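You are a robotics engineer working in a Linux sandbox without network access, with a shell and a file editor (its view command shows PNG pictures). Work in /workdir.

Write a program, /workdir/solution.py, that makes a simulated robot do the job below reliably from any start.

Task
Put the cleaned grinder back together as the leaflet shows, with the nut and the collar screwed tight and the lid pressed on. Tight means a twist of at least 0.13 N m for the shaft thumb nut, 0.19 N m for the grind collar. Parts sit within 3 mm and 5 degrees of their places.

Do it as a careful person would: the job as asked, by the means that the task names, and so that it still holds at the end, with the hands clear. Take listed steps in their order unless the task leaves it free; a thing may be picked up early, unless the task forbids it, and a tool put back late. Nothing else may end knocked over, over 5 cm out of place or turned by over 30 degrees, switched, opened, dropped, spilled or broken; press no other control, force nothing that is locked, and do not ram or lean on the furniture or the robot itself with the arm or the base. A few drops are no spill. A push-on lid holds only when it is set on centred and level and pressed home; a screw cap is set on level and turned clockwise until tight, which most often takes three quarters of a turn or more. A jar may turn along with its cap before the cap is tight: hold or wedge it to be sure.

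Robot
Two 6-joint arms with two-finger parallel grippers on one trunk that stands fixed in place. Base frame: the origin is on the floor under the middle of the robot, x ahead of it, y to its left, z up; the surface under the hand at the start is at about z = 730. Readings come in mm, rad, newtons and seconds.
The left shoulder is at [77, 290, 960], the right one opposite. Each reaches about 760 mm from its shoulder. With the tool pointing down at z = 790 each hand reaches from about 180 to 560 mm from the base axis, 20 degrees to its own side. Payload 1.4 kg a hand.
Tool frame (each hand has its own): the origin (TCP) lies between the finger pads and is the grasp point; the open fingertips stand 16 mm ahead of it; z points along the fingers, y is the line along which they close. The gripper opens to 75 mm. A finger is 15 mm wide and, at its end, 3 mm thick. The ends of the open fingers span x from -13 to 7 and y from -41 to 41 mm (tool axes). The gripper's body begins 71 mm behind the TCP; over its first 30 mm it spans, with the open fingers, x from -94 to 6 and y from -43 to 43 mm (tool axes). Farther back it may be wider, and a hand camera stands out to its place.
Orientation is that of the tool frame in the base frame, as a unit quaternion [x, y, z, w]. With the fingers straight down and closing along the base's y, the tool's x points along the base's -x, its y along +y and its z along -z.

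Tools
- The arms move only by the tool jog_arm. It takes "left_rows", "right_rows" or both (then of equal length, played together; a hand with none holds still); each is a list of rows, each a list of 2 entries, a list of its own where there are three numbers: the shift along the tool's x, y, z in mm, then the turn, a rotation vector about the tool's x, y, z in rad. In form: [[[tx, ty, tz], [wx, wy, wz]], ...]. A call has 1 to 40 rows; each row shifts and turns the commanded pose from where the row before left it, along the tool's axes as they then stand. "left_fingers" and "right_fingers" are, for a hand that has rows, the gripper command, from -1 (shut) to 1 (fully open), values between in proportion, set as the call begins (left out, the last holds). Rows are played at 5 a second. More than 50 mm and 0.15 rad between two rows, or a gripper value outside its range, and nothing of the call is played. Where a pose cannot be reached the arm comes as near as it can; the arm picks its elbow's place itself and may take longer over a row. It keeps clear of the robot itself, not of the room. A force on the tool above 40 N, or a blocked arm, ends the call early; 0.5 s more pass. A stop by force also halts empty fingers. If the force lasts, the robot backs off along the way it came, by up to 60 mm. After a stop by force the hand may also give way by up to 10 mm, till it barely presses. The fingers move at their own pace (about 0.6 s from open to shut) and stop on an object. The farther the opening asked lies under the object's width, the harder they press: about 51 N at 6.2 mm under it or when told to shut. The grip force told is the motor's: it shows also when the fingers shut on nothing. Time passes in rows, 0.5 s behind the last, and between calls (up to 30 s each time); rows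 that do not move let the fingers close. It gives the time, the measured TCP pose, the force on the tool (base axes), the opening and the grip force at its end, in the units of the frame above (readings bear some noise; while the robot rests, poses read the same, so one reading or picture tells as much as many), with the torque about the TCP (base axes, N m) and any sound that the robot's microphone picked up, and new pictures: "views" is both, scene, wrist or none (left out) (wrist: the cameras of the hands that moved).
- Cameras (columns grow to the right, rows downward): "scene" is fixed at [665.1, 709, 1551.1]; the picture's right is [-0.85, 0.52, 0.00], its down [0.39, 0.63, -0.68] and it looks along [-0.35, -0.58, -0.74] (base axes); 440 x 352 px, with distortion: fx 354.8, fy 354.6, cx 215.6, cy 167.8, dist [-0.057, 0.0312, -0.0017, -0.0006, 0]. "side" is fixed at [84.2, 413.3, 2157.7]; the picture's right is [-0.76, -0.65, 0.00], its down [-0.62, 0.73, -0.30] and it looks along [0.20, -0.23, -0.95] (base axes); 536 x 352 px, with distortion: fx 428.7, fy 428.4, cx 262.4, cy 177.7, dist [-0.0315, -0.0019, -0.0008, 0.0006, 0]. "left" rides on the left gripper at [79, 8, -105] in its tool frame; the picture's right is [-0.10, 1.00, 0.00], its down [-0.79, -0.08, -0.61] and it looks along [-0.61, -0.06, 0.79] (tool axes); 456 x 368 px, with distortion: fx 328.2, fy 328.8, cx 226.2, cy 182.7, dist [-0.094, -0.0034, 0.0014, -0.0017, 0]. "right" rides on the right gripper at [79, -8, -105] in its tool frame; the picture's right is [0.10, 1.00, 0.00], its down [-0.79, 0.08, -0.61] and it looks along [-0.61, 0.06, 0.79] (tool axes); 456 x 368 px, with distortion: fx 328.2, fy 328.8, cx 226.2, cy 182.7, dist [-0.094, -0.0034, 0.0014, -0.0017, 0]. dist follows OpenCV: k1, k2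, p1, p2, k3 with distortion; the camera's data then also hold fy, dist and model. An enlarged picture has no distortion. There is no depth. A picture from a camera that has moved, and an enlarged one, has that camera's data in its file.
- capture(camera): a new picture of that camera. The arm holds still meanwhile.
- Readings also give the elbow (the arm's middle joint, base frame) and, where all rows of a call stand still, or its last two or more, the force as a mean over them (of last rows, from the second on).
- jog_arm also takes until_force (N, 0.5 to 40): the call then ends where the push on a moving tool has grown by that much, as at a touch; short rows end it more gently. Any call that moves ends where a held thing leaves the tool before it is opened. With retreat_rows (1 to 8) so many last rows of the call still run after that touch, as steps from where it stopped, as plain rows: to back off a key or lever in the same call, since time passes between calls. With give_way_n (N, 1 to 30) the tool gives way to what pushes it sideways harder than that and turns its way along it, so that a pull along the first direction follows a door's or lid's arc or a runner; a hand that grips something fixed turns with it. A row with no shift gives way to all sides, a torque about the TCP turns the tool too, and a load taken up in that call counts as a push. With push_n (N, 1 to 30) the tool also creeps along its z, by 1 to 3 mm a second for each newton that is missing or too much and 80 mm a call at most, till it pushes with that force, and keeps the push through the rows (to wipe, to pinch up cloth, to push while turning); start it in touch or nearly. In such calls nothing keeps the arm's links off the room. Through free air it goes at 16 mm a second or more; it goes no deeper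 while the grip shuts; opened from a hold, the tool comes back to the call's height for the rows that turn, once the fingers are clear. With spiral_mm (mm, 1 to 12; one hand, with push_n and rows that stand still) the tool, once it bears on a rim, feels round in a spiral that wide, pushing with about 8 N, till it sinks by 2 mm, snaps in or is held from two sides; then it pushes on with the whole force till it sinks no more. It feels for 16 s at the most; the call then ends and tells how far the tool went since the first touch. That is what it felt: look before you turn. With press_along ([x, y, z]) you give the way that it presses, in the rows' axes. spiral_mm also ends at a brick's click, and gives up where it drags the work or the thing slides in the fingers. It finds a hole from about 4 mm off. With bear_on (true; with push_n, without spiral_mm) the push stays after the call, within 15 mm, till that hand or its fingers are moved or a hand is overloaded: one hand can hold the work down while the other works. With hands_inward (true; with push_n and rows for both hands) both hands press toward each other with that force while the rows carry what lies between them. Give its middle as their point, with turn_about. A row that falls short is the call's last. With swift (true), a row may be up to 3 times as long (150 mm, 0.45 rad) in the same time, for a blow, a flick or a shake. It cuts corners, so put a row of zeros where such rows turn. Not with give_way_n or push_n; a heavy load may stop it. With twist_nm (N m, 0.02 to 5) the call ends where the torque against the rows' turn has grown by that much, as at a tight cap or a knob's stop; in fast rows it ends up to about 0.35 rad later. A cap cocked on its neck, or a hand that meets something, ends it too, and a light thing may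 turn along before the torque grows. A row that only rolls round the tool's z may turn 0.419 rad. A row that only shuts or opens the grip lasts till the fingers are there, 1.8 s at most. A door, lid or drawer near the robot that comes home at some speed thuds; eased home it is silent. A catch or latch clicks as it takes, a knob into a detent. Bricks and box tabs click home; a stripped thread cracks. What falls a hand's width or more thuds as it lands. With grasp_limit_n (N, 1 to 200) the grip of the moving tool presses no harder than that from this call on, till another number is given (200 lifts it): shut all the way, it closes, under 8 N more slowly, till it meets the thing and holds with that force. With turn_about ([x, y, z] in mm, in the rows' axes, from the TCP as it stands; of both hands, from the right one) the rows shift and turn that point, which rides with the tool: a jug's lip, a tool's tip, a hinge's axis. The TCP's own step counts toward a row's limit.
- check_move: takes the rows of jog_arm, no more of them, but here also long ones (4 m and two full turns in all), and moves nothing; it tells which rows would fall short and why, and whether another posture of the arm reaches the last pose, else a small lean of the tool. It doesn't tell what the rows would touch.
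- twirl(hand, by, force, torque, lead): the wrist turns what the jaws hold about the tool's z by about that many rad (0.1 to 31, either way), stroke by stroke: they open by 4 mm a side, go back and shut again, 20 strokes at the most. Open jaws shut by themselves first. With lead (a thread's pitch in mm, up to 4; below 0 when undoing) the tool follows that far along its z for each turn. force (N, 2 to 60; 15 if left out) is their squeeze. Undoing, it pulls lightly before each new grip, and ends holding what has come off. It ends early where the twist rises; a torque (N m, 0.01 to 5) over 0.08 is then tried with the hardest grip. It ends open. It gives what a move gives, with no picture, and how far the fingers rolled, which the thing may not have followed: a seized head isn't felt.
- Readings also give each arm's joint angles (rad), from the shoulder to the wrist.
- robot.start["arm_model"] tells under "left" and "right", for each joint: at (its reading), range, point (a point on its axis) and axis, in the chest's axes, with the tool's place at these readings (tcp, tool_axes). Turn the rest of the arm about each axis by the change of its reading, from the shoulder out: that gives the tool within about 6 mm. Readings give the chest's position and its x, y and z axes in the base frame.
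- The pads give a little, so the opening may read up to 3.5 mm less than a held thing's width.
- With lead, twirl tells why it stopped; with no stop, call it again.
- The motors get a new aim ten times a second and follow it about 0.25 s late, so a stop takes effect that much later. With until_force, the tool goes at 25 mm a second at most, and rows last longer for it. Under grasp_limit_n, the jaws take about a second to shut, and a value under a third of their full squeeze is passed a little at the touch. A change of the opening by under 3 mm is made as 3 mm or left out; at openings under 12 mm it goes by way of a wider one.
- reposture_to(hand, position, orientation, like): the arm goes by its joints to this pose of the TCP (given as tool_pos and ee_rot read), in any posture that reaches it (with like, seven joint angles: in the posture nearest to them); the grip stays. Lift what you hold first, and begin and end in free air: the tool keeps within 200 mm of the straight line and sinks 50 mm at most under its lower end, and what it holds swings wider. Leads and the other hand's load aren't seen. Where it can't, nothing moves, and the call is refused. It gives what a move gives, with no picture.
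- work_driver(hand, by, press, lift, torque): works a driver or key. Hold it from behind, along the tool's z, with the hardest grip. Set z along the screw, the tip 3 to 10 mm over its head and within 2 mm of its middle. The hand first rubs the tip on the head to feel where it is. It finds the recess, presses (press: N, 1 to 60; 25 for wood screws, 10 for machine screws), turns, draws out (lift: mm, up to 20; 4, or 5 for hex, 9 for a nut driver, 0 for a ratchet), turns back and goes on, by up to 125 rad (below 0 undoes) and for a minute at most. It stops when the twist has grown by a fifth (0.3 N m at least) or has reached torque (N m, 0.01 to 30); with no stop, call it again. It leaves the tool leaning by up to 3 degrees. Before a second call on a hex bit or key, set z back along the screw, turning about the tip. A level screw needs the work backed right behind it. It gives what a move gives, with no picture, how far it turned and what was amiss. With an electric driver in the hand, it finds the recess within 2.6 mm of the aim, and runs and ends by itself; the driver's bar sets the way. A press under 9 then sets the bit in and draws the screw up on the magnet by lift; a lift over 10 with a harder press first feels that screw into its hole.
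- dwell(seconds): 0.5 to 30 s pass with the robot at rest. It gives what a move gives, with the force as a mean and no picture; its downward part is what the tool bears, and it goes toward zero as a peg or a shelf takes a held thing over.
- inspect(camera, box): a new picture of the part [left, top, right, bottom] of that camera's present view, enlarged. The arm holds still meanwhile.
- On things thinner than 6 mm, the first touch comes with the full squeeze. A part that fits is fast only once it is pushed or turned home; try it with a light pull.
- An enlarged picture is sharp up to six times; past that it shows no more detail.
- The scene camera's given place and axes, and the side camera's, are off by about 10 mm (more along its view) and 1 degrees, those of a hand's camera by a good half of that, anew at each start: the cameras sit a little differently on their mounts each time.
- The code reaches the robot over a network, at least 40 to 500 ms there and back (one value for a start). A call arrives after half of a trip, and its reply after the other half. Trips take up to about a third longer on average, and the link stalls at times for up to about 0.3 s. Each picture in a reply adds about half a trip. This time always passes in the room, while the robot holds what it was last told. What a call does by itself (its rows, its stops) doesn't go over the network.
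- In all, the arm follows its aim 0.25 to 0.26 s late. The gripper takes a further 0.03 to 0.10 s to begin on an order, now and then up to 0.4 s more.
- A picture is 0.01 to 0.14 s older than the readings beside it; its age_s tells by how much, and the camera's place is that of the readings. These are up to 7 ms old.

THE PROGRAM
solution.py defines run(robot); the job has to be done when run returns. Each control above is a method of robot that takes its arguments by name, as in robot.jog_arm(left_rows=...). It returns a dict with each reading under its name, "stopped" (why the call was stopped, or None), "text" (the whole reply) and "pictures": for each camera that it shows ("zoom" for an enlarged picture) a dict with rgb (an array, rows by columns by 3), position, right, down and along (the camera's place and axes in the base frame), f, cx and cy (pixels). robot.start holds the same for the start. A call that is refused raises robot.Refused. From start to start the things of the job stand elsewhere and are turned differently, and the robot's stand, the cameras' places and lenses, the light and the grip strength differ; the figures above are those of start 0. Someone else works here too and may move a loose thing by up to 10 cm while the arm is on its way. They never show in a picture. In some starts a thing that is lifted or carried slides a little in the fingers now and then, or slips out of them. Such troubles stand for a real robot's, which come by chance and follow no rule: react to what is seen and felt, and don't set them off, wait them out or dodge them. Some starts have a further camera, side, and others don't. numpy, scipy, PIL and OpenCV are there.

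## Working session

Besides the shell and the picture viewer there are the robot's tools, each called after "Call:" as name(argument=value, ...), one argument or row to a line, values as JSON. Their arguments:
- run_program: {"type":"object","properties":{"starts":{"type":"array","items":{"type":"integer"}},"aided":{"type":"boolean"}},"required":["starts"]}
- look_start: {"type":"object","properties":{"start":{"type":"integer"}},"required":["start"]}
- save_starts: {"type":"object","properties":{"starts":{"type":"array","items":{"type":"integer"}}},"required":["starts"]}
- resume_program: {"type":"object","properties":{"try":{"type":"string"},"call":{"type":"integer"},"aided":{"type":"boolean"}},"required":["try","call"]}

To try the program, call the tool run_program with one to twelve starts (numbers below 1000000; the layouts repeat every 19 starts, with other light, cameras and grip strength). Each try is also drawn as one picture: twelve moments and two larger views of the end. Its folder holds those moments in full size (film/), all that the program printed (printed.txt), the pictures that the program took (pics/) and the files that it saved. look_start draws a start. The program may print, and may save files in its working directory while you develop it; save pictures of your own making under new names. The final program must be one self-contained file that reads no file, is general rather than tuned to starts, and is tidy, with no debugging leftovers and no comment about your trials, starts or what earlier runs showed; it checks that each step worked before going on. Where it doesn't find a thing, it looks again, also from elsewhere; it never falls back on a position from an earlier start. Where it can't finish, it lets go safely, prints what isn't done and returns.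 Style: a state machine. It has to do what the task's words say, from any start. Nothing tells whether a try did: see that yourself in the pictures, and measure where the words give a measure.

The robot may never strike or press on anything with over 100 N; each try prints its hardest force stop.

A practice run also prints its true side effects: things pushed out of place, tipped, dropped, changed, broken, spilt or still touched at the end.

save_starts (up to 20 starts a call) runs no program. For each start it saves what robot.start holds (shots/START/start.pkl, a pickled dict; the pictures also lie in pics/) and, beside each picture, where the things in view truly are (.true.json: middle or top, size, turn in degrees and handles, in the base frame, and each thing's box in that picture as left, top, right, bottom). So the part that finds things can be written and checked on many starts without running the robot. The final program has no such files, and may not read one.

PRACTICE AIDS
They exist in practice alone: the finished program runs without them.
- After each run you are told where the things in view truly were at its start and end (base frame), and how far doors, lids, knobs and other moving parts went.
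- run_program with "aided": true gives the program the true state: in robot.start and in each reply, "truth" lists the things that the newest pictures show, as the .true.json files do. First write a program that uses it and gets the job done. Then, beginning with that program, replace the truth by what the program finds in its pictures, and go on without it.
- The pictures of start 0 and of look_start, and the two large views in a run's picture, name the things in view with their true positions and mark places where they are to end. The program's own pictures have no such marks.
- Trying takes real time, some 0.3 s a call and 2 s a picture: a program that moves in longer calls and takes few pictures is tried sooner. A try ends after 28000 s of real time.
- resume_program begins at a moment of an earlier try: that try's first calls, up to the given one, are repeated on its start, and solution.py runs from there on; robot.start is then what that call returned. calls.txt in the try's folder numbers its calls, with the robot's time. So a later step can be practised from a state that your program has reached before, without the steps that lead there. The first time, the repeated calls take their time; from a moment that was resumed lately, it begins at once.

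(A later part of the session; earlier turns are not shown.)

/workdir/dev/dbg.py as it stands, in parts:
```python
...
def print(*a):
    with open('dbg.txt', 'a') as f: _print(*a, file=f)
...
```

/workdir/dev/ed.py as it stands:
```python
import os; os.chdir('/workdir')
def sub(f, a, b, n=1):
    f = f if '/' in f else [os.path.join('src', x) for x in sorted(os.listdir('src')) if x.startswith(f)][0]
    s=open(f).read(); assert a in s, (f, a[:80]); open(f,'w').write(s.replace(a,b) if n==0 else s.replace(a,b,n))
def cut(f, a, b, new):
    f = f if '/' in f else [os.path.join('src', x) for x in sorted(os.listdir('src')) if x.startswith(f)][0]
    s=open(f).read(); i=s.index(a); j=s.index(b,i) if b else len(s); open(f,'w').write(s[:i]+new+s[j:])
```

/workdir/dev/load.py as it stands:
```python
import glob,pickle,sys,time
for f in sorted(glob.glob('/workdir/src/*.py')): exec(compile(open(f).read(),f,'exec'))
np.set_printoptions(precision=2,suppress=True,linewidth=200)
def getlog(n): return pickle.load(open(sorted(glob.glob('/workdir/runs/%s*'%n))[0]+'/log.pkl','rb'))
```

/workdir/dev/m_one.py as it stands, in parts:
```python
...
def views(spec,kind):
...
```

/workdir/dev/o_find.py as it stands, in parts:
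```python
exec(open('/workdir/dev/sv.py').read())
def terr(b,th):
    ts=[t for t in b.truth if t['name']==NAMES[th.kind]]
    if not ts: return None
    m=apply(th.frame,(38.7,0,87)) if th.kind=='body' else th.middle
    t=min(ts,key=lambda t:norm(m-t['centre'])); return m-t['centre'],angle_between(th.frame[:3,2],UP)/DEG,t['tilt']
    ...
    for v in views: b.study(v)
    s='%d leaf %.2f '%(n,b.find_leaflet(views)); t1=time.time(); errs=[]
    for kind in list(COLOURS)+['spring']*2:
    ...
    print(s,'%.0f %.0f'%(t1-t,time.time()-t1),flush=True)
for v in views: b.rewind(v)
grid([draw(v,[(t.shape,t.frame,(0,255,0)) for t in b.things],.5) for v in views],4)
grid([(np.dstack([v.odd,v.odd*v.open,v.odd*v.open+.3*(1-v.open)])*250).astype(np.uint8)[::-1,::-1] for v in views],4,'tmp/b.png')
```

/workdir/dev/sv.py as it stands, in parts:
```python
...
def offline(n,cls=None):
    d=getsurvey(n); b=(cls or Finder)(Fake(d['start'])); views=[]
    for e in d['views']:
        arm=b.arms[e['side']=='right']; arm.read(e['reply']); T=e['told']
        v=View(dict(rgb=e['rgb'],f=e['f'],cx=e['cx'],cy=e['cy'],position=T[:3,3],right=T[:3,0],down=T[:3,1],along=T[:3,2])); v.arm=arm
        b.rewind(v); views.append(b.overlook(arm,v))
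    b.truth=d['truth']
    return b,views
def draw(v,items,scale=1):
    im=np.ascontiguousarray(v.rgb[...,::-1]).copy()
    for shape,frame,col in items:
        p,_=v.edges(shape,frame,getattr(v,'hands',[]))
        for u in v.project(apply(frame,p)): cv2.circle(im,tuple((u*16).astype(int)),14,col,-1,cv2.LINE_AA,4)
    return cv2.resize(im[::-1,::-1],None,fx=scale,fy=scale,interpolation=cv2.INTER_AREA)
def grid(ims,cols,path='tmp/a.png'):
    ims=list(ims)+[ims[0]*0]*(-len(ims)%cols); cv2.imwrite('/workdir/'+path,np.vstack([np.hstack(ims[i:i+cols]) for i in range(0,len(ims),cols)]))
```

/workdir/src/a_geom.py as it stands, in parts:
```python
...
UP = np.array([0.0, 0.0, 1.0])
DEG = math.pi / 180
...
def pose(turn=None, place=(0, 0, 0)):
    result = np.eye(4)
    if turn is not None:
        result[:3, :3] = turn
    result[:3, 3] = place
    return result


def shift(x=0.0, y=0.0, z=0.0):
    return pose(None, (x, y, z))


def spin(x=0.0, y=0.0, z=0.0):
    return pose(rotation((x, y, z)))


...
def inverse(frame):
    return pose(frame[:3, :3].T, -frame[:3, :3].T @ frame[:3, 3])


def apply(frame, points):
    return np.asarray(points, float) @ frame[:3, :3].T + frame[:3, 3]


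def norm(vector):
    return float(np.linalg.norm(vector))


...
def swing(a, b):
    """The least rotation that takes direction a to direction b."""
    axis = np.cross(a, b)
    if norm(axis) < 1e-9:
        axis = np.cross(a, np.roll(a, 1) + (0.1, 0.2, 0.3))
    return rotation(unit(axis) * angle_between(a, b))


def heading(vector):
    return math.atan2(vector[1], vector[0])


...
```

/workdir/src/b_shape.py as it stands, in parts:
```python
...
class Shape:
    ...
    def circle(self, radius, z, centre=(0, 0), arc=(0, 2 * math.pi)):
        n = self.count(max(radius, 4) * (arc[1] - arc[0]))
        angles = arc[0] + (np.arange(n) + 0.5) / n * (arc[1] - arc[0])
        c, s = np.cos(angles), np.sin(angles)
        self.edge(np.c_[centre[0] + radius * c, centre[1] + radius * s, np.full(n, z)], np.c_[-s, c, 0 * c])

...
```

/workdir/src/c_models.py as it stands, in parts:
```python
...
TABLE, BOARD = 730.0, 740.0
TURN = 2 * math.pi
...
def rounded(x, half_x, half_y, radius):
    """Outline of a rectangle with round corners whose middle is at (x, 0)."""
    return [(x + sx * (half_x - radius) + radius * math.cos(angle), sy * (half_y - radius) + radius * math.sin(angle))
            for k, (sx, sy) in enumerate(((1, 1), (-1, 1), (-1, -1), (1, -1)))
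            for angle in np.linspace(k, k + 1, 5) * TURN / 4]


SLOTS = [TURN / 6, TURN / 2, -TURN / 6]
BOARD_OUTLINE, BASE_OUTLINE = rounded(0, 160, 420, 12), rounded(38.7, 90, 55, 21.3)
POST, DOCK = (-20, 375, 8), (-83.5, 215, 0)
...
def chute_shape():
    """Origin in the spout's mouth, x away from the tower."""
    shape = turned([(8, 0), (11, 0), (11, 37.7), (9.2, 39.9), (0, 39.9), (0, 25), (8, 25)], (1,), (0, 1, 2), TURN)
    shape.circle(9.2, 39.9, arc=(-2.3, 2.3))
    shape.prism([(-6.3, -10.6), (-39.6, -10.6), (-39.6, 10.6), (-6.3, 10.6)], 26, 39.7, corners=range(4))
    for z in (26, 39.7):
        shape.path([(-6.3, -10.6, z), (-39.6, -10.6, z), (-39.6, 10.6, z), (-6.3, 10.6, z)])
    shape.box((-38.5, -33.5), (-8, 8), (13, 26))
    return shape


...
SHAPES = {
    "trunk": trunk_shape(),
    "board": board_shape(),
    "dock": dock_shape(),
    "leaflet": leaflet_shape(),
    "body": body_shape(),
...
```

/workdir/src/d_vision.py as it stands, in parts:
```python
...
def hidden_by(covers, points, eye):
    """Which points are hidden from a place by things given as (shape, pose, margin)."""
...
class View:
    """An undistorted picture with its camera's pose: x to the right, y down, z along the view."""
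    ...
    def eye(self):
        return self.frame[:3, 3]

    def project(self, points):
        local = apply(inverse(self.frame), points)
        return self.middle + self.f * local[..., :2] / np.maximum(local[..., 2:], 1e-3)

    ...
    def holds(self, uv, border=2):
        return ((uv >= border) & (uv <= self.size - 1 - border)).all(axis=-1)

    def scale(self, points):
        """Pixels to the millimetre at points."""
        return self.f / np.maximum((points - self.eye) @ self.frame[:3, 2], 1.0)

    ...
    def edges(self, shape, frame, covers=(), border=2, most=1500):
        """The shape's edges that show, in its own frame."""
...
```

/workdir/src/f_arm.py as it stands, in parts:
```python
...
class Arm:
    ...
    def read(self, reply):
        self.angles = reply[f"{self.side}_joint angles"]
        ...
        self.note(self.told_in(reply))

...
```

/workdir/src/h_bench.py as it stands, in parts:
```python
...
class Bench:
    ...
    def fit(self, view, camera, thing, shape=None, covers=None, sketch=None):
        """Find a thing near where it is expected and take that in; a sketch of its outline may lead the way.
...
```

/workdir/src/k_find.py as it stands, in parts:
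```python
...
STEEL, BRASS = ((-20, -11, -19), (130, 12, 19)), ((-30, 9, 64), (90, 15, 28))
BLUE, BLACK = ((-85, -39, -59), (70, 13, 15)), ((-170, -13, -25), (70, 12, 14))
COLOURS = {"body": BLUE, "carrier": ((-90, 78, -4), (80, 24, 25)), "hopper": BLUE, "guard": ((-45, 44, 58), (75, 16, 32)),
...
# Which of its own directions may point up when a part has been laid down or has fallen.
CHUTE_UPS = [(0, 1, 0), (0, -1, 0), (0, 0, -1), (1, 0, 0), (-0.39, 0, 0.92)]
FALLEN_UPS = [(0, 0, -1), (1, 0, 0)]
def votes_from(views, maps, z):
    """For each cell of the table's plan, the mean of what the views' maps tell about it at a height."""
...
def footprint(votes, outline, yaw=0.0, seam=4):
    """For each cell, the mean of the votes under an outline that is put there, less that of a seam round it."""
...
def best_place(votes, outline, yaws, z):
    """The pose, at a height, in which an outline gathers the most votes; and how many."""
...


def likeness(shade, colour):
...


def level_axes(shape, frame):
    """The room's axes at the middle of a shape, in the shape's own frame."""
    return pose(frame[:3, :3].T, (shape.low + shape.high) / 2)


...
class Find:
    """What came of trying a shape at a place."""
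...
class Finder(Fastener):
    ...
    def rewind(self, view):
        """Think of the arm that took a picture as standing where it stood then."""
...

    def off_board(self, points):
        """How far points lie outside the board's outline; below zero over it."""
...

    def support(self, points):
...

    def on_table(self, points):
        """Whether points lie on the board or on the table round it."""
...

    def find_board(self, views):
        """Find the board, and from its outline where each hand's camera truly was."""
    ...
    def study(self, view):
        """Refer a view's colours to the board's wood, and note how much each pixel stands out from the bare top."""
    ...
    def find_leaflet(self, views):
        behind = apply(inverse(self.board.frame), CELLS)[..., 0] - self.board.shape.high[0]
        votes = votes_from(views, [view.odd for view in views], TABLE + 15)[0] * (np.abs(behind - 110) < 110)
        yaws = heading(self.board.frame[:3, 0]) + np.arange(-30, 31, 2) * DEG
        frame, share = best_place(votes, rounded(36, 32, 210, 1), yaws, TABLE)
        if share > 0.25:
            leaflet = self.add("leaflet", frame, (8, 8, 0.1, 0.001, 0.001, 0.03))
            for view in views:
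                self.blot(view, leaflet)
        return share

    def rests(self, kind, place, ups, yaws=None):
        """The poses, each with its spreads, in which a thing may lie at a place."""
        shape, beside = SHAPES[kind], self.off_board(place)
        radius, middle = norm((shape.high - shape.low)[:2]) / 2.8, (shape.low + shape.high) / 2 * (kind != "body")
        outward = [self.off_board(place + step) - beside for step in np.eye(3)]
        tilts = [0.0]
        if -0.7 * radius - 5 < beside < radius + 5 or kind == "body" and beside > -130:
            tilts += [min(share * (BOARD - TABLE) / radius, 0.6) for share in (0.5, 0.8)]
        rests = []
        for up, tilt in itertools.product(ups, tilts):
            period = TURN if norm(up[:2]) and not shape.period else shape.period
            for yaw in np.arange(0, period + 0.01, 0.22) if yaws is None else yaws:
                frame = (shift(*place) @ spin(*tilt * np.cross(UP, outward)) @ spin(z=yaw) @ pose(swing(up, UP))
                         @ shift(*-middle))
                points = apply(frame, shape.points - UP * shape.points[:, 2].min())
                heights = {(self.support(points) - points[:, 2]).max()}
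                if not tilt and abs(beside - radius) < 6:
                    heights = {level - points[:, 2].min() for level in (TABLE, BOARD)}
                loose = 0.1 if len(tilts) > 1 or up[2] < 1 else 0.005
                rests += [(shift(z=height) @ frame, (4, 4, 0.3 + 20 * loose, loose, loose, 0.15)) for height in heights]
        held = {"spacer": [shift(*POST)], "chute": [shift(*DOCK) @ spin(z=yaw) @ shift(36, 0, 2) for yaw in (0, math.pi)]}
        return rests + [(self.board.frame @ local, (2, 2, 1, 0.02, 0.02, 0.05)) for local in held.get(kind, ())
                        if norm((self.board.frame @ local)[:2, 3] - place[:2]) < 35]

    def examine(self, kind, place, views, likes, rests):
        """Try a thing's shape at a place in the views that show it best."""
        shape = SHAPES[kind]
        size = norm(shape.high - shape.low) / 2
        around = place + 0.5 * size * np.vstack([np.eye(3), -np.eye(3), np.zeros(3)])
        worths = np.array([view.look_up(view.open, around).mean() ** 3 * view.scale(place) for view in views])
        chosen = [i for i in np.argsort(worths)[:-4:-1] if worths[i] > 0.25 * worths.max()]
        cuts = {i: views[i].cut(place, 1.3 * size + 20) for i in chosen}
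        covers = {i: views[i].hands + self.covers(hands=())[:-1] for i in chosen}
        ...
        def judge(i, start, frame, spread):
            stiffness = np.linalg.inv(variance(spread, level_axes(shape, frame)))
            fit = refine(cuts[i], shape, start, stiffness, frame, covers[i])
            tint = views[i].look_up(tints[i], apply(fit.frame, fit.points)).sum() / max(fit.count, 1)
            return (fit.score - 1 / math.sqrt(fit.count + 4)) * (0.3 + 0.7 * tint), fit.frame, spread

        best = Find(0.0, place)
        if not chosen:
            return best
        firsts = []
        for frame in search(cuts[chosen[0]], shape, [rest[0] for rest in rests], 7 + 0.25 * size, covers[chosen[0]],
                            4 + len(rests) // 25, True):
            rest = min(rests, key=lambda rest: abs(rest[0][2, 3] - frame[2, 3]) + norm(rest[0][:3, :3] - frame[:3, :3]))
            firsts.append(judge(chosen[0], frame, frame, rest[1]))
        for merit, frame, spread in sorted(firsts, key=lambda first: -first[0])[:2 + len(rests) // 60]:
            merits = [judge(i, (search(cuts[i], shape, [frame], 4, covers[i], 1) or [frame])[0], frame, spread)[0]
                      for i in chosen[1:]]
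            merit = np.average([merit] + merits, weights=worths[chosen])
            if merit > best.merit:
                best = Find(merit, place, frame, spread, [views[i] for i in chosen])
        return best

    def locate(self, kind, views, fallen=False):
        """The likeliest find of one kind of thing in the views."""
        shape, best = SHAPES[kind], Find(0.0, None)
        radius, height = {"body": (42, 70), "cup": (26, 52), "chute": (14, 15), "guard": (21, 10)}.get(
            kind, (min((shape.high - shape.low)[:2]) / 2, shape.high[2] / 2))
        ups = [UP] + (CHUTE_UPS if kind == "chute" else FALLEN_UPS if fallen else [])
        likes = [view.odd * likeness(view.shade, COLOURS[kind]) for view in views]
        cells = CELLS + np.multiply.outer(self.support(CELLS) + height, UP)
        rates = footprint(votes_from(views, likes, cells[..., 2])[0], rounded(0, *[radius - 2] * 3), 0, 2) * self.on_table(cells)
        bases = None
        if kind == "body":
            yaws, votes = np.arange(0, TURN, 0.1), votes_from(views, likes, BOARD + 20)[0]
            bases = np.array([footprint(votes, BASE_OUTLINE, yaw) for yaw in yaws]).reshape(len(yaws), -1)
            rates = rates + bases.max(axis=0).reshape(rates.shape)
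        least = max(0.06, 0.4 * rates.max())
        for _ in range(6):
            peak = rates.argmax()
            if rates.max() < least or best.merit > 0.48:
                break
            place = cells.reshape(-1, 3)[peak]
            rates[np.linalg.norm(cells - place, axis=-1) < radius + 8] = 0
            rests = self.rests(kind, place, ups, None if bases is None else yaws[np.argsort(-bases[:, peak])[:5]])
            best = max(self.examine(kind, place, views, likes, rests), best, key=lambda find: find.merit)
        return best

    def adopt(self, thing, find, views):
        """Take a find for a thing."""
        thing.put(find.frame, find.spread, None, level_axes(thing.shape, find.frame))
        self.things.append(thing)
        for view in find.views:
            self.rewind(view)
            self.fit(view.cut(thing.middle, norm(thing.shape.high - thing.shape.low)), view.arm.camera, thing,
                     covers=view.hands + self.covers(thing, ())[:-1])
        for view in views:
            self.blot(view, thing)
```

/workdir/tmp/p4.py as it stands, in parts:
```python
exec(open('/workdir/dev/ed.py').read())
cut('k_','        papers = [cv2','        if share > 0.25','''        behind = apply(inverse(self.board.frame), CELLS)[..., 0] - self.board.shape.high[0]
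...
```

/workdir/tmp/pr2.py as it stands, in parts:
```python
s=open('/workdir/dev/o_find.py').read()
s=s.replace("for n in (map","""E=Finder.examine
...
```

View /workdir/tmp/a.png

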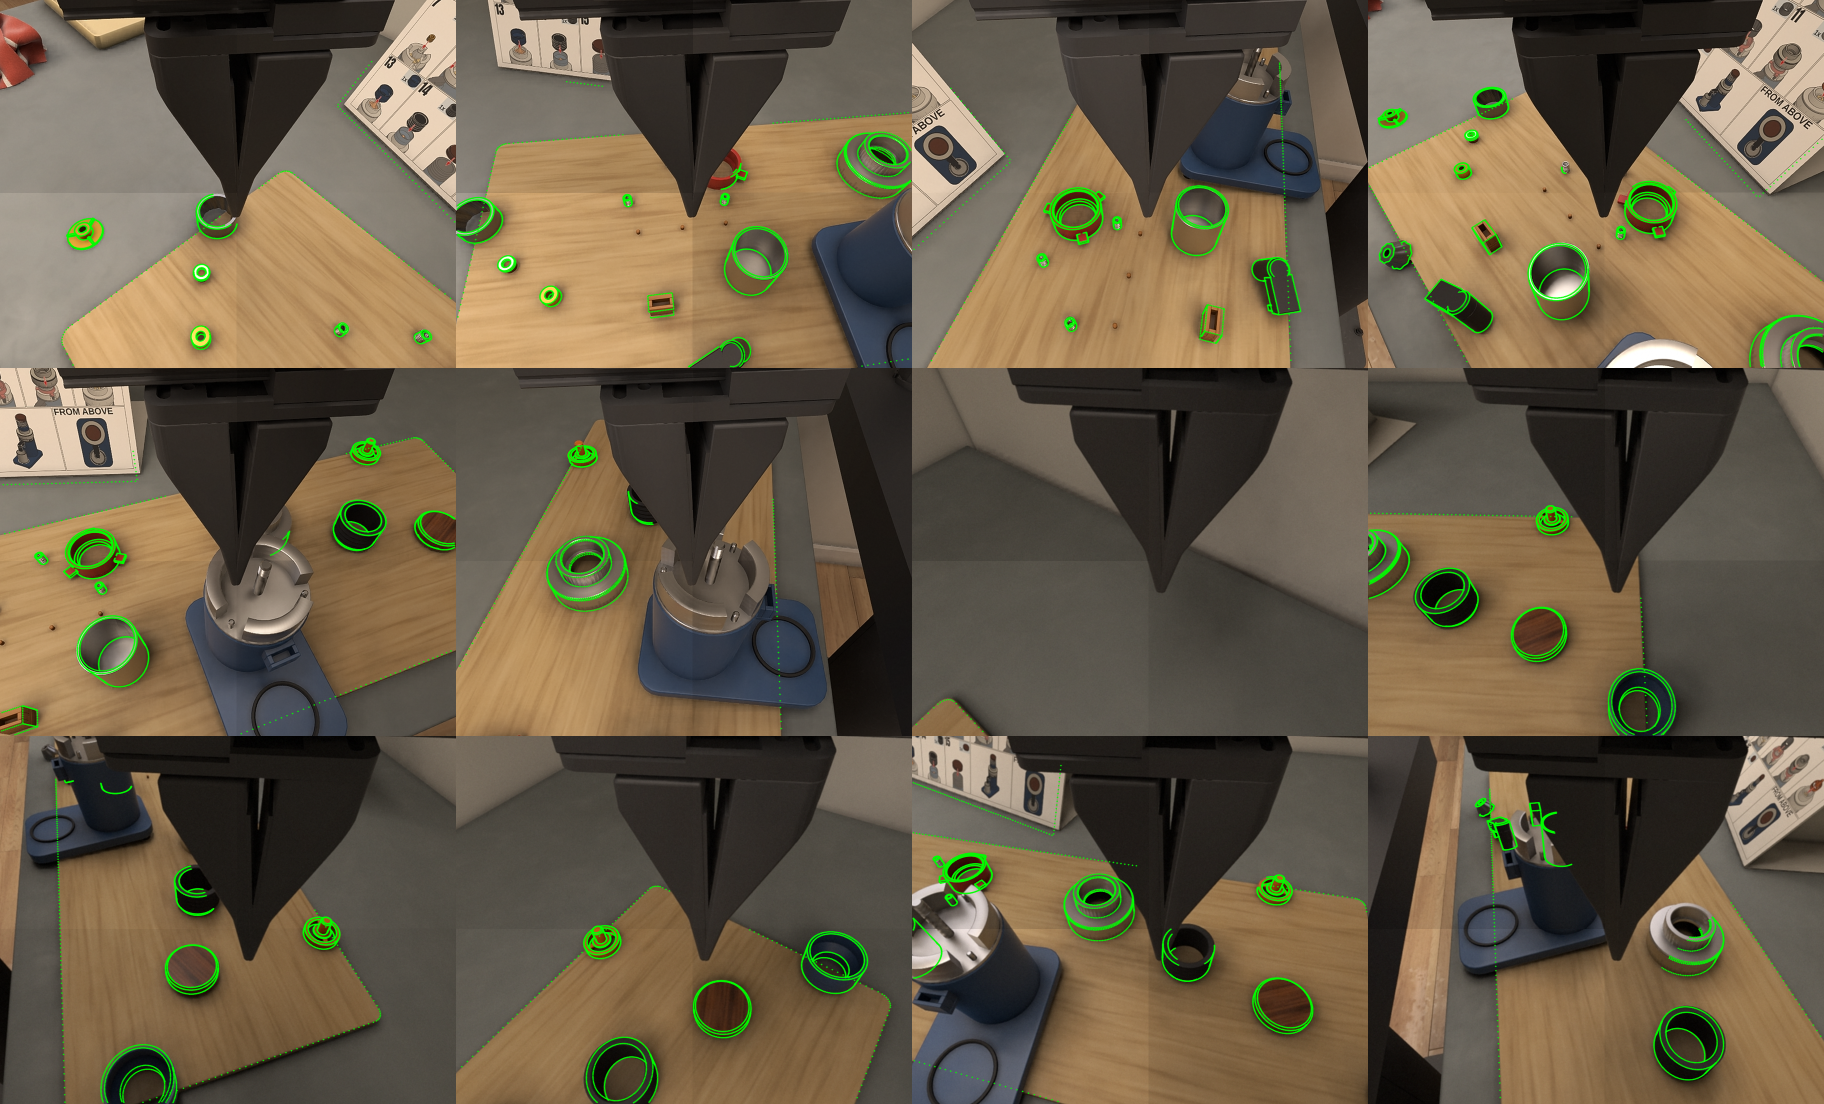

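```bash
cd /workdir; cat > tmp/p5.py <<'EOF'
exec(open('/workdir/dev/ed.py').read())
sub('k_','''        votes = votes_from(views, [view.odd for view in views], TABLE + 15)[0] *''','''        prints = [cv2.morphologyEx(view.odd, cv2.MORPH_CLOSE, np.ones((35, 35))) for view in views]
        votes = votes_from(views, prints, TABLE + 15)[0] *''')
cut('k_','    def locate(self','    def adopt','''    def locate_body(self, views):
        """The likeliest find of the body, which is sought by its base."""
        likes = [view.odd * likeness(view.shade, BLUE) for view in views]
        votes = votes_from(views, likes, BOARD + 20)[0] * votes_from(views, [view.odd for view in views], BOARD + 20)[0]
        base = best_place(np.sqrt(votes), np.subtract(BASE_OUTLINE, (BASE_MIDDLE, 0)), np.arange(0, math.pi, 0.05), BOARD)[0]
        finds = []
        for frame in (base @ spin(z=turn) @ shift(-BASE_MIDDLE, 0, 50) for turn in (0, math.pi)):
            rests = self.rests("body", frame[:3, 3], [UP], heading(frame[:3, 0]) + np.arange(-2, 3) * 0.1)
            finds.append(self.examine("body", frame[:3, 3], views, likes, rests))
        return max(finds, key=lambda find: find.merit)

    def locate(self, kind, views, fallen=False):
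        """The likeliest find of one kind of thing in the views."""
        if kind == "body":
            return self.locate_body(views)
        shape, best = SHAPES[kind], Find(0.0, None)
        radius, height = {"cup": (26, 52), "chute": (14, 15), "guard": (21, 10)}.get(
            kind, (min((shape.high - shape.low)[:2]) / 2, shape.high[2] / 2))
        ups = [UP] + (CHUTE_UPS if kind == "chute" else FALLEN_UPS if fallen else [])
        likes = [view.odd * likeness(view.shade, COLOURS[kind]) for view in views]
        cells = CELLS + np.multiply.outer(self.support(CELLS) + height, UP)
        rates = footprint(votes_from(views, likes, cells[..., 2])[0], rounded(0, *[radius - 2] * 3), 0, 2) * self.on_table(cells)
        least = max(0.06, 0.3 * rates.max())
        for _ in range(6):
            if rates.max() < least or best.merit > 0.48:
                break
            place = cells.reshape(-1, 3)[rates.argmax()]
            rates[np.linalg.norm(cells - place, axis=-1) < radius + 8] = 0
            best = max(self.examine(kind, place, views, likes, self.rests(kind, place, ups)), best, key=lambda find: find.merit)
        return best

''')
sub('c_','''BOARD_OUTLINE, BASE_OUTLINE = rounded(0, 160, 420, 12), rounded(38.7, 90, 55, 21.3)''','''BASE_MIDDLE = 38.7
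BOARD_OUTLINE, BASE_OUTLINE = rounded(0, 160, 420, 12), rounded(BASE_MIDDLE, 90, 55, 21.3)''')
sub('dev/o_find.py',"t1=time.time(); errs=[]","t1=time.time(); errs=[]; L=inverse(b.board.frame)@b.things[-1].frame; s+='%s %.2f'%(apply(L,(0,0,0))[:2].round(),heading(L[:3,0]))")
EOF
python3 tmp/p5.py; export OMP_NUM_THREADS=1 OPENBLAS_NUM_THREADS=1; (timeout 570 python3 dev/o_find.py 1,10,11,13,14,15,18,2,3,4 > tmp/f1.txt 2>&1 &  timeout 570 python3 dev/o_find.py 5,7,0,17,20,24,26,32,6,8 > tmp/f2.txt 2>&1; wait); cat tmp/f1.txt tmp/f2.txt | sed 's/| [a-z]* [5-8][0-9] \([^!]\)/\1/g; s/| [a-z]* [5-8][0-9] \([^!]\)/\1/g'
```

```text
1 leaf 0.58 [259. 108.] 0.28 | body 42 | coll 56 | bell 36 | cup 41 | chut 46 !![-14.  16.   8.] t46/23 | spac 71 8 48
10 leaf 0.55 [229. 235.] -0.42 | body 45 | guar 73 !![-7. -5.  6.] t25/25 | lid 53 | ring 69 !![ 5. -5.  1.] t0/0 | chut 18 MISSING | spac 76 | spri 53 !![ 184. -442.  -10.] t0/0 8 26
11 leaf 0.67 [158. 165.] 0.00 | body 43 | hopp 48 | cup 58 | chut 33 !![-11.   7.  11.] t26/23 | spac 79 7 35
13 leaf 0.67 [305. 216.] 0.00 | body 44 | hopp 45 | bell 69 !![ 1. -8.  7.] t0/0 | lid 40 | ring 23 MISSING | chut 35 | cone 29 MISSING | spac 29 MISSING | spri 49 !![-13. 111.  -0.] t0/0 7 45
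14 leaf 0.63 [248. 235.] 0.10 | body 47 | coll 62 | bell 48 | chut 48 | cone 48 | spri 70 8 40
15 leaf 0.69 [158. 169.] 0.00 | guar 58 | lid 54 | cone 77 | spri 62 8 27
18 leaf 0.71 [156. 199.] 0.00 | guar 79 | cup 48 | chut 34 !![-118.  -91.    1.] t20/23 | spac 76 | spri 48 8 34
2 leaf 0.61 [157. 202.] -0.00 | body 44 | hopp 48 | cup 48 | swee 16 MISSING | cone 15 MISSING | spri 61 7 26
3 leaf 0.64 [261. 238.] -0.24 | body 45 | coll 58 | bell 45 | chut 45 | spac 76 7 40
4 leaf 0.54 [155. 298.] 0.00 | guar 59 | lid 59 | chut 45 | spac 77 7 28
5 leaf 0.66 [157. 245.] 0.00 | guar 72 | lid 61 | chut 27 MISSING | spac 77 9 32
7 leaf 0.66 [311. 195.] -0.00 | body 47 | coll 70 | bell 48 | cup 42 | ring 26 MISSING | swee 52 !![-1. -6.  9.] t2/0 | cone 18 MISSING | spac 24 MISSING 7 32
0 leaf 0.64 [156. 189.] -0.00 | body 44 | coll 58 | cup 46 | ring 15 MISSING | chut 41 !![ 4. -1.  3.] t15/23 | spac 71 8 30
17 leaf 0.65 [310. 159.] 0.00 | body 43 | coll 64 | bell 45 | cup 44 | ring 17 MISSING | nut 69 | spac 29 MISSING 7 36
20 leaf 0.49 [234. 155.] 0.45 | body 38 | coll 54 | ring 64 | chut 46 !![ 28. -11.  -9.] t51/23 | spac 71 8 34
24 leaf 0.61 [160. 241.] -0.03 | guar 74 | lid 60 | chut 30 MISSING | nut 39 | spri 65 8 31
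26 leaf 0.67 [311. 200.] -0.00 | body 47 | coll 69 | bell 44 | cup 41 | ring 25 MISSING | chut 49 | swee 52 !![-2. -7. 10.] t1/0 | cone 18 MISSING | spac 26 MISSING 7 35
32 leaf 0.66 [310. 262.] -0.00 | body 49 | hopp 36 | bell 63 !![ 1. -8.  7.] t1/0 | lid 43 | chut 48 | cone 28 MISSING | spac 27 MISSING | spri 51 !![-12. 110.  -0.] t0/0 | spri 56 !![ 118. -306.    0.] t0/0 9 37
6 leaf 0.64 [156. 264.] -0.00 | guar 63 | bell 47 | cup 46 | ring 28 MISSING | nut 75 | spri 70 7 31
8 leaf 0.70 [160.  40.] -0.03 | body 13 MISSING | coll 60 | bell 46 | cup 36 | ring 29 MISSING | cone 22 MISSING | nut 0 MISSING | spac 29 MISSING 8 30
```

```bash
cd /workdir; cat > tmp/v8.py <<'EOF'
exec(open('/workdir/dev/sv.py').read())
ims=[]
for n in map(int,sys.argv[1].split(',')):
    b,views=offline(n); b.find_board(views)
    for v in views: b.study(v)
    pickle.dump([dict(odd=v.odd.astype(np.float16),open=v.open.astype(np.float16),shade=v.shade.astype(np.float16),frame=v.frame,f=v.f,middle=v.middle,size=v.size) for v in views]+[b.board.frame],open('tmp/st%d.pkl'%n,'wb'))
EOF
export OMP_NUM_THREADS=1 OPENBLAS_NUM_THREADS=1; (python3 tmp/v8.py 1,10,13,7 & python3 tmp/v8.py 8,3,18,4; wait); cat > tmp/v9.py <<'EOF'
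exec(open('/workdir/dev/sv.py').read())
rows=[]
for n in (1,10,13,7,8,3,18,4):
    d=pickle.load(open('tmp/st%d.pkl'%n,'rb')); views=[]
    for e in d[:-1]:
        v=View.__new__(View); v.__dict__.update({k:(x.astype(np.float32) if k in('odd','open','shade') else x) for k,x in e.items()}); views.append(v)
    A=votes_from(views,[v.odd for v in views],TABLE+10)[0]
    def busy(v):
        l=v.shade[...,0]; e=np.abs(l-cv2.blur(l,(5,5)))>9
        return cv2.morphologyEx((e*(v.open>.99)).astype(np.float32),cv2.MORPH_CLOSE,np.ones((21,21)))
    B=votes_from(views,[busy(v) for v in views],TABLE+10)[0]
    C=votes_from(views,[likeness(v.shade,((50,-14,-20),(35,9,12))) for v in views],TABLE+10)[0]
    D=votes_from(views,[v.odd*likeness(v.shade,BLUE) for v in views],BOARD+20)[0]
    rows+=[cv2.resize((x[::-1,::-1]*250).astype(np.uint8),None,fx=1.3,fy=1.3) for x in (A,B,C,D)]
grid(rows,4)
EOF
python3 tmp/v9.py
```

```text
(no output)
```

View /workdir/tmp/a.png

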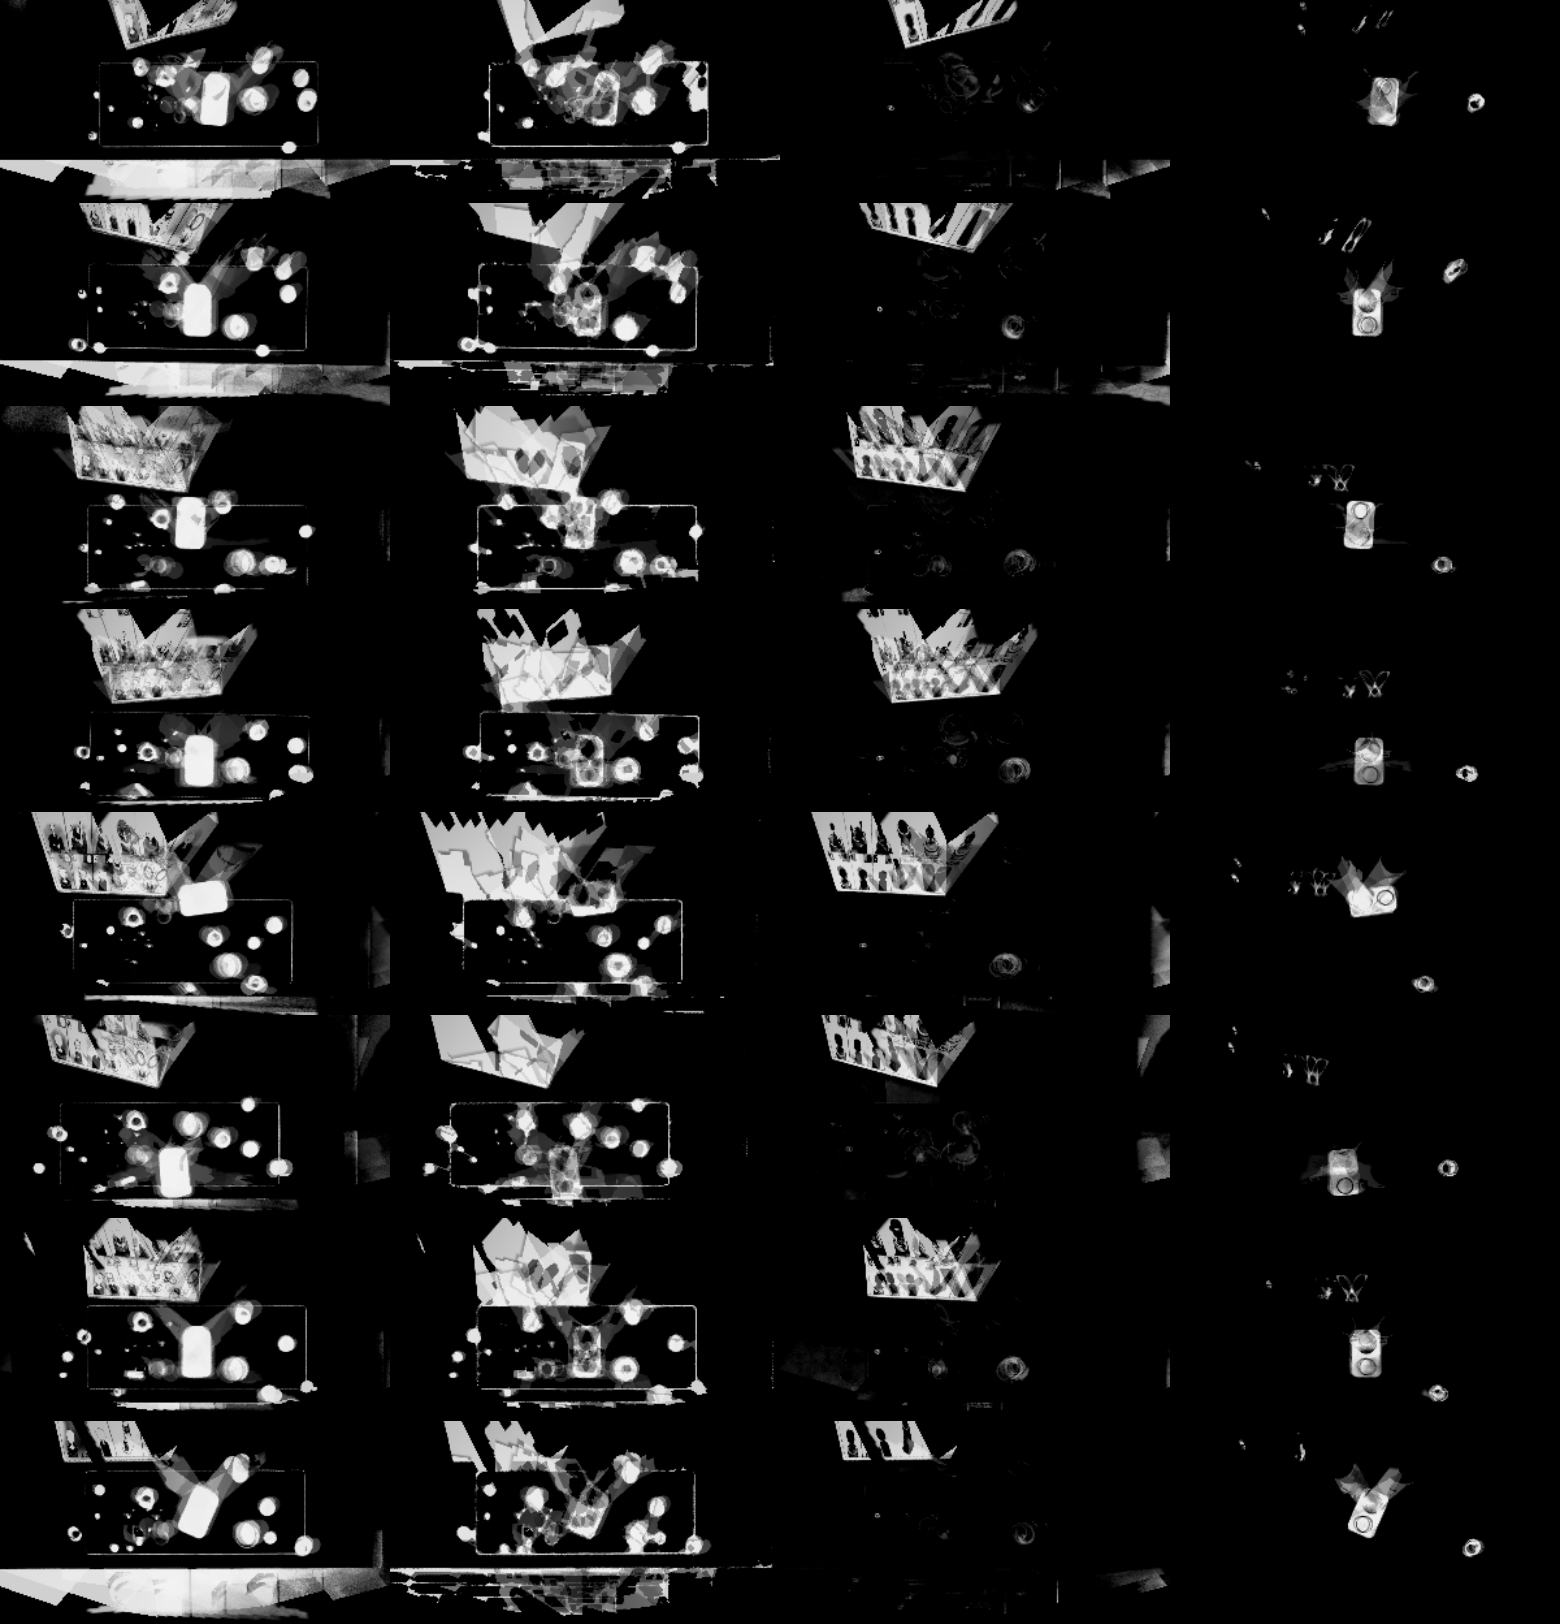

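```bash
cd /workdir; cat > tmp/p6.py <<'EOF'
exec(open('/workdir/dev/ed.py').read())
cut('k_','        behind = apply','            leaflet = self.add','''        """Find the leaflet by the front edge of its paper behind the board."""
        votes = votes_from(views, [likeness(view.shade, PAPER) for view in views], TABLE + 8)[0]
        paper = np.maximum.accumulate(votes * (apply(inverse(self.board.frame), CELLS)[..., 0] > self.board.shape.high[0] - 30))
        front = np.maximum(paper - np.roll(paper, 4, axis=0), 0)
        frame, share = best_place(front, rounded(10, 10, 210, 1), np.arange(-40, 41, 2) * DEG, TABLE)
        if share > 0.15:
''')
sub('k_','BLUE, BLACK =','PAPER, BLUE, BLACK = ((50, -14, -20), (35, 9, 12)),')
EOF
python3 tmp/p6.py; export OMP_NUM_THREADS=1 OPENBLAS_NUM_THREADS=1; (timeout 570 python3 dev/o_find.py 1,10,11,13,14,15,18,2,3,4 > tmp/f1.txt 2>&1 &  timeout 570 python3 dev/o_find.py 5,7,0,17,20,24,26,32,6,8 > tmp/f2.txt 2>&1; wait); cat > dev/short.py <<'EOF'
import sys
for l in sys.stdin:
    p=l.strip().split('|'); print(p[0],'|'.join(x for x in p[1:] if 'MISS' in x or '!!' in x or int(x.split()[1])<45))
EOF
cat tmp/f1.txt tmp/f2.txt | python3 dev/short.py
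```

```text
1 leaf 0.51 [274. 118.] 0.27   body 42 | bell 36 | cup 41 | chut 46 !![-14.  16.   8.] t46/23 
10 leaf 0.55 [255. 215.] -0.20   guar 73 !![-7. -5.  6.] t25/25 | ring 69 !![ 5. -5.  1.] t0/0 | spri 53 !![ 184. -442.  -10.] t0/0 8 21
11 leaf 0.67 [218. 170.] -0.04   body 43 | chut 33 !![-11.   7.  11.] t26/23 
13 leaf 0.65 [240. 251.] -0.14   body 44 | bell 69 !![ 1. -8.  7.] t0/0 | lid 40 | chut 35 | nut 44 
14 leaf 0.65 [259. 250.] 0.10  
15 leaf 0.64 [213. 178.] -0.02  
18 leaf 0.66 [191. 209.] -0.03   chut 34 !![-118.  -91.    1.] t20/23 
2 leaf 0.65 [237. 202.] 0.07   body 44 
3 leaf 0.65 [276. 248.] -0.28  
4 leaf 0.52 [206. 302.] -0.00  
5 leaf 0.65 [212. 245.] 0.10   ring 29 MISSING | chut 23 MISSING 
7 leaf 0.70 [218. 133.] 0.09   cup 42 | swee 52 !![-1. -7.  9.] t2/0 
0 leaf 0.66 [227. 202.] -0.13   chut 43 !![ 4. -1.  3.] t15/23 
17 leaf 0.54 [275. 139.] 0.06   ring 26 MISSING 
20 leaf 0.50 [274. 125.] 0.28   body 38 | chut 46 !![ 29. -11.  -9.] t51/23 
24 leaf 0.62 [210. 246.] 0.11   chut 34 !![-24.   8.  -1.] t92/90 | nut 40 
26 leaf 0.70 [218. 133.] 0.09   bell 44 | cup 41 | swee 52 !![-2. -7. 10.] t1/0 
32 leaf 0.66 [245. 262.] -0.14   hopp 36 | bell 63 !![ 1. -8.  7.] t1/0 | lid 43 | spri 53 !![ 118. -306.    0.] t0/0 8 33
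6 leaf 0.65 [201. 299.] -0.03  
8 leaf 0.68 [184. 275.] -0.03   cup 42 | nut 0 MISSING 
```

```bash
cd /workdir; cat > tmp/p7.py <<'EOF'
exec(open('/workdir/dev/ed.py').read())
sub('k_','(-0.39, 0, 0.92)','(0.39, 0, 0.92)')
sub('c_','(13, 26))','(11.7, 26))')
cut('k_','    def rests(self','    def examine','''    def holders(self, kind):
        """The poses in which the board's holders bear a part."""
        held = {"spacer": [shift(*POST)], "chute": [shift(*DOCK) @ spin(z=yaw) @ shift(36, 0, 2) for yaw in (0, math.pi)]}
        return [self.board.frame @ local for local in held.get(kind, ())]

    def rests(self, kind, place, ups, yaws=None):
        """The poses, each with its spreads, in which a thing may lie at a place."""
        shape, beside = SHAPES[kind], self.off_board(place)
        radius, middle = norm((shape.high - shape.low)[:2]) / 2.8, (shape.low + shape.high) / 2 * (kind != "body")
        outward = [self.off_board(place + step) - beside for step in np.eye(3)]
        slants = [(0, level) for level, fits in ((BOARD, beside < 15), (TABLE, beside > radius - 15)) if fits]
        if -0.7 * radius - 8 < beside < radius + 8 or kind == "body" and beside > -130:
            slants += [(min(share * (BOARD - TABLE) / radius, 0.6), TABLE) for share in (0.5, 0.8)]
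        rests = []
        for up, (tilt, level) in itertools.product(ups, slants):
            period = TURN if norm(up[:2]) and not shape.period else shape.period
            loose = 0.08 if tilt or kind == "chute" or norm(up[:2]) else 0.03 if len(slants) > 1 else 0.005
            for yaw in np.arange(0, period + 0.01, 0.22) if yaws is None else yaws:
                frame = (shift(*place) @ spin(*tilt * np.cross(UP, outward)) @ spin(z=yaw) @ pose(swing(up, UP))
                         @ shift(*-middle))
                rise = level - apply(frame, sole(shape))[:, 2].min()
                rests.append((shift(z=rise) @ frame, (4, 4, 0.3 + 20 * loose, loose, loose, 0.15)))
        return rests + [(frame, (2, 2, 1, 0.02, 0.02, 0.05)) for frame in self.holders(kind)
                        if norm(frame[:2, 3] - place[:2]) < 35]

    def unsteadiness(self, kind, frame):
        """By how many millimetres a thing in this pose would hover, sink in or topple."""
        shape = SHAPES[kind]
        if any(norm(frame[:3, 3] - held[:3, 3]) < 5 for held in self.holders(kind)):
            return 0.0
        points = apply(frame, sole(shape))
        beside = self.off_board(points)
        least, most = (points[:, 2] - np.where(beside < leeway, BOARD, TABLE) for leeway in (3, -3))
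        borne = points[least < max(least.min(), 0) + 2.5, :2].astype(np.float32)
        inside = cv2.pointPolygonTest(cv2.convexHull(borne), apply(frame, points_middle(shape))[:2].tolist(), True)
        return max(least.min(), -most.min(), -inside, 1.5) - 1.5

''')
sub('k_','points_middle(shape)','shape.points.mean(axis=0)')
sub('k_','''def level_axes''','''def sole(shape):
    """A shape's edge points, lowered so that they reach down as far as it does."""
    return shape.points - UP * (shape.points[:, 2].min() - shape.low[2])


def level_axes''')
sub('k_','''            return (fit.score - 1 / math.sqrt(fit.count + 4)) * (0.3 + 0.7 * tint), fit.frame, spread
''','''            merit = (fit.score - 1 / math.sqrt(fit.count + 4)) * (0.3 + 0.7 * tint)
            return merit * (1 - min(0.04 * self.unsteadiness(kind, fit.frame), 0.3)), fit.frame, spread
''')
sub('k_','[:2 + len(rests) // 60]','[:3 + len(rests) // 60]')
sub('k_','4 + len(rests) // 25, True','5 + len(rests) // 25, True')
sub('dev/o_find.py',"for v in views: b.rewind(v)\ngrid([draw(v,[(t","""    for th in b.things:
        if th.kind==os.environ.get('K'):
            for v in sorted(views,key=lambda v:-v.scale(th.middle)*v.holds(v.project(th.middle),30)*(1-hidden_by(v.hands,th.middle[None],v.eye)[0]))[:2]:
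                b.rewind(v); c=v.cut(th.middle,38); s=230/c.size.max(); im=cv2.resize((255*(c.rgb[...,::-1]/255)**.6).astype(np.uint8),None,fx=s,fy=s,interpolation=cv2.INTER_CUBIC)
                for u in c.project(apply(th.frame,c.edges(th.shape,th.frame,v.hands)[0]))[::2]: cv2.circle(im,tuple((((u+.5)*s-.5)*16).astype(int)),10,(0,255,0),-1,cv2.LINE_AA,4)
                o=np.zeros((230,230,3),np.uint8); o[:im.shape[0],:im.shape[1]]=im[::-1,::-1]; cv2.putText(o,str(n),(3,15),0,.5,(0,255,255)); CR.append(o)
if CR: grid(CR,7,'tmp/c%s.png'%sys.argv[1].split(',')[0])
for v in views: b.rewind(v)
grid([draw(v,[(t""")
sub('dev/o_find.py',"def terr","import os; CR=[]\ndef terr")
EOF
python3 tmp/p7.py; export K=chute OMP_NUM_THREADS=1 OPENBLAS_NUM_THREADS=1; (timeout 570 python3 dev/o_find.py 1,10,11,13,14,15,18,2,3,4 > tmp/f1.txt 2>&1 &  timeout 570 python3 dev/o_find.py 5,7,0,17,20,24,26,32,6,8 > tmp/f2.txt 2>&1; wait); cat tmp/f1.txt tmp/f2.txt | python3 dev/short.py; python3 -c "
import cv2,numpy as np; cv2.imwrite('tmp/a.png',np.vstack([cv2.imread('tmp/c1.png'),cv2.imread('tmp/c5.png')]))"
```

```text
1 leaf 0.51 [274. 118.] 0.27   body 42 | bell 44 
10 leaf 0.55 [255. 215.] -0.20   ring 69 !![ 5. -5.  2.] t0/0 | chut 50 !![  4. -14.  -3.] t90/90 | spri 58 !![ 184. -442.  -10.] t0/0 7 38
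11 leaf 0.67 [218. 170.] -0.04   body 43 
13 leaf 0.65 [240. 251.] -0.14   body 44 | lid 38 
14 leaf 0.65 [259. 250.] 0.10   spri 49 !![ -54. -170.   -0.] t0/0 7 27
15 leaf 0.64 [213. 178.] -0.02  
18 leaf 0.66 [191. 209.] -0.03   cup 72 !![ 416. -136.  -10.] t0/0 
2 leaf 0.65 [237. 202.] 0.07   body 32 
3 leaf 0.65 [276. 248.] -0.28   body 35 | bell 44 
4 leaf 0.52 [206. 302.] -0.00  
5 leaf 0.65 [212. 245.] 0.10   chut 41 
7 leaf 0.70 [218. 133.] 0.09   cup 42 
0 leaf 0.66 [227. 202.] -0.13  
17 leaf 0.54 [275. 139.] 0.06   body 36 | ring 25 MISSING 
20 leaf 0.50 [274. 125.] 0.28   body 38 | chut 46 !![ 6. -6. -4.] t43/23 
24 leaf 0.62 [210. 246.] 0.11   chut 32 !![-24.   7.  -1.] t92/90 | nut 40 
26 leaf 0.70 [218. 133.] 0.09   cup 41 
32 leaf 0.66 [245. 262.] -0.14   hopp 36 | lid 43 
6 leaf 0.65 [201. 299.] -0.03   body 36 
8 leaf 0.68 [184. 275.] -0.03   body 43 | cup 42 | nut 0 MISSING 
```

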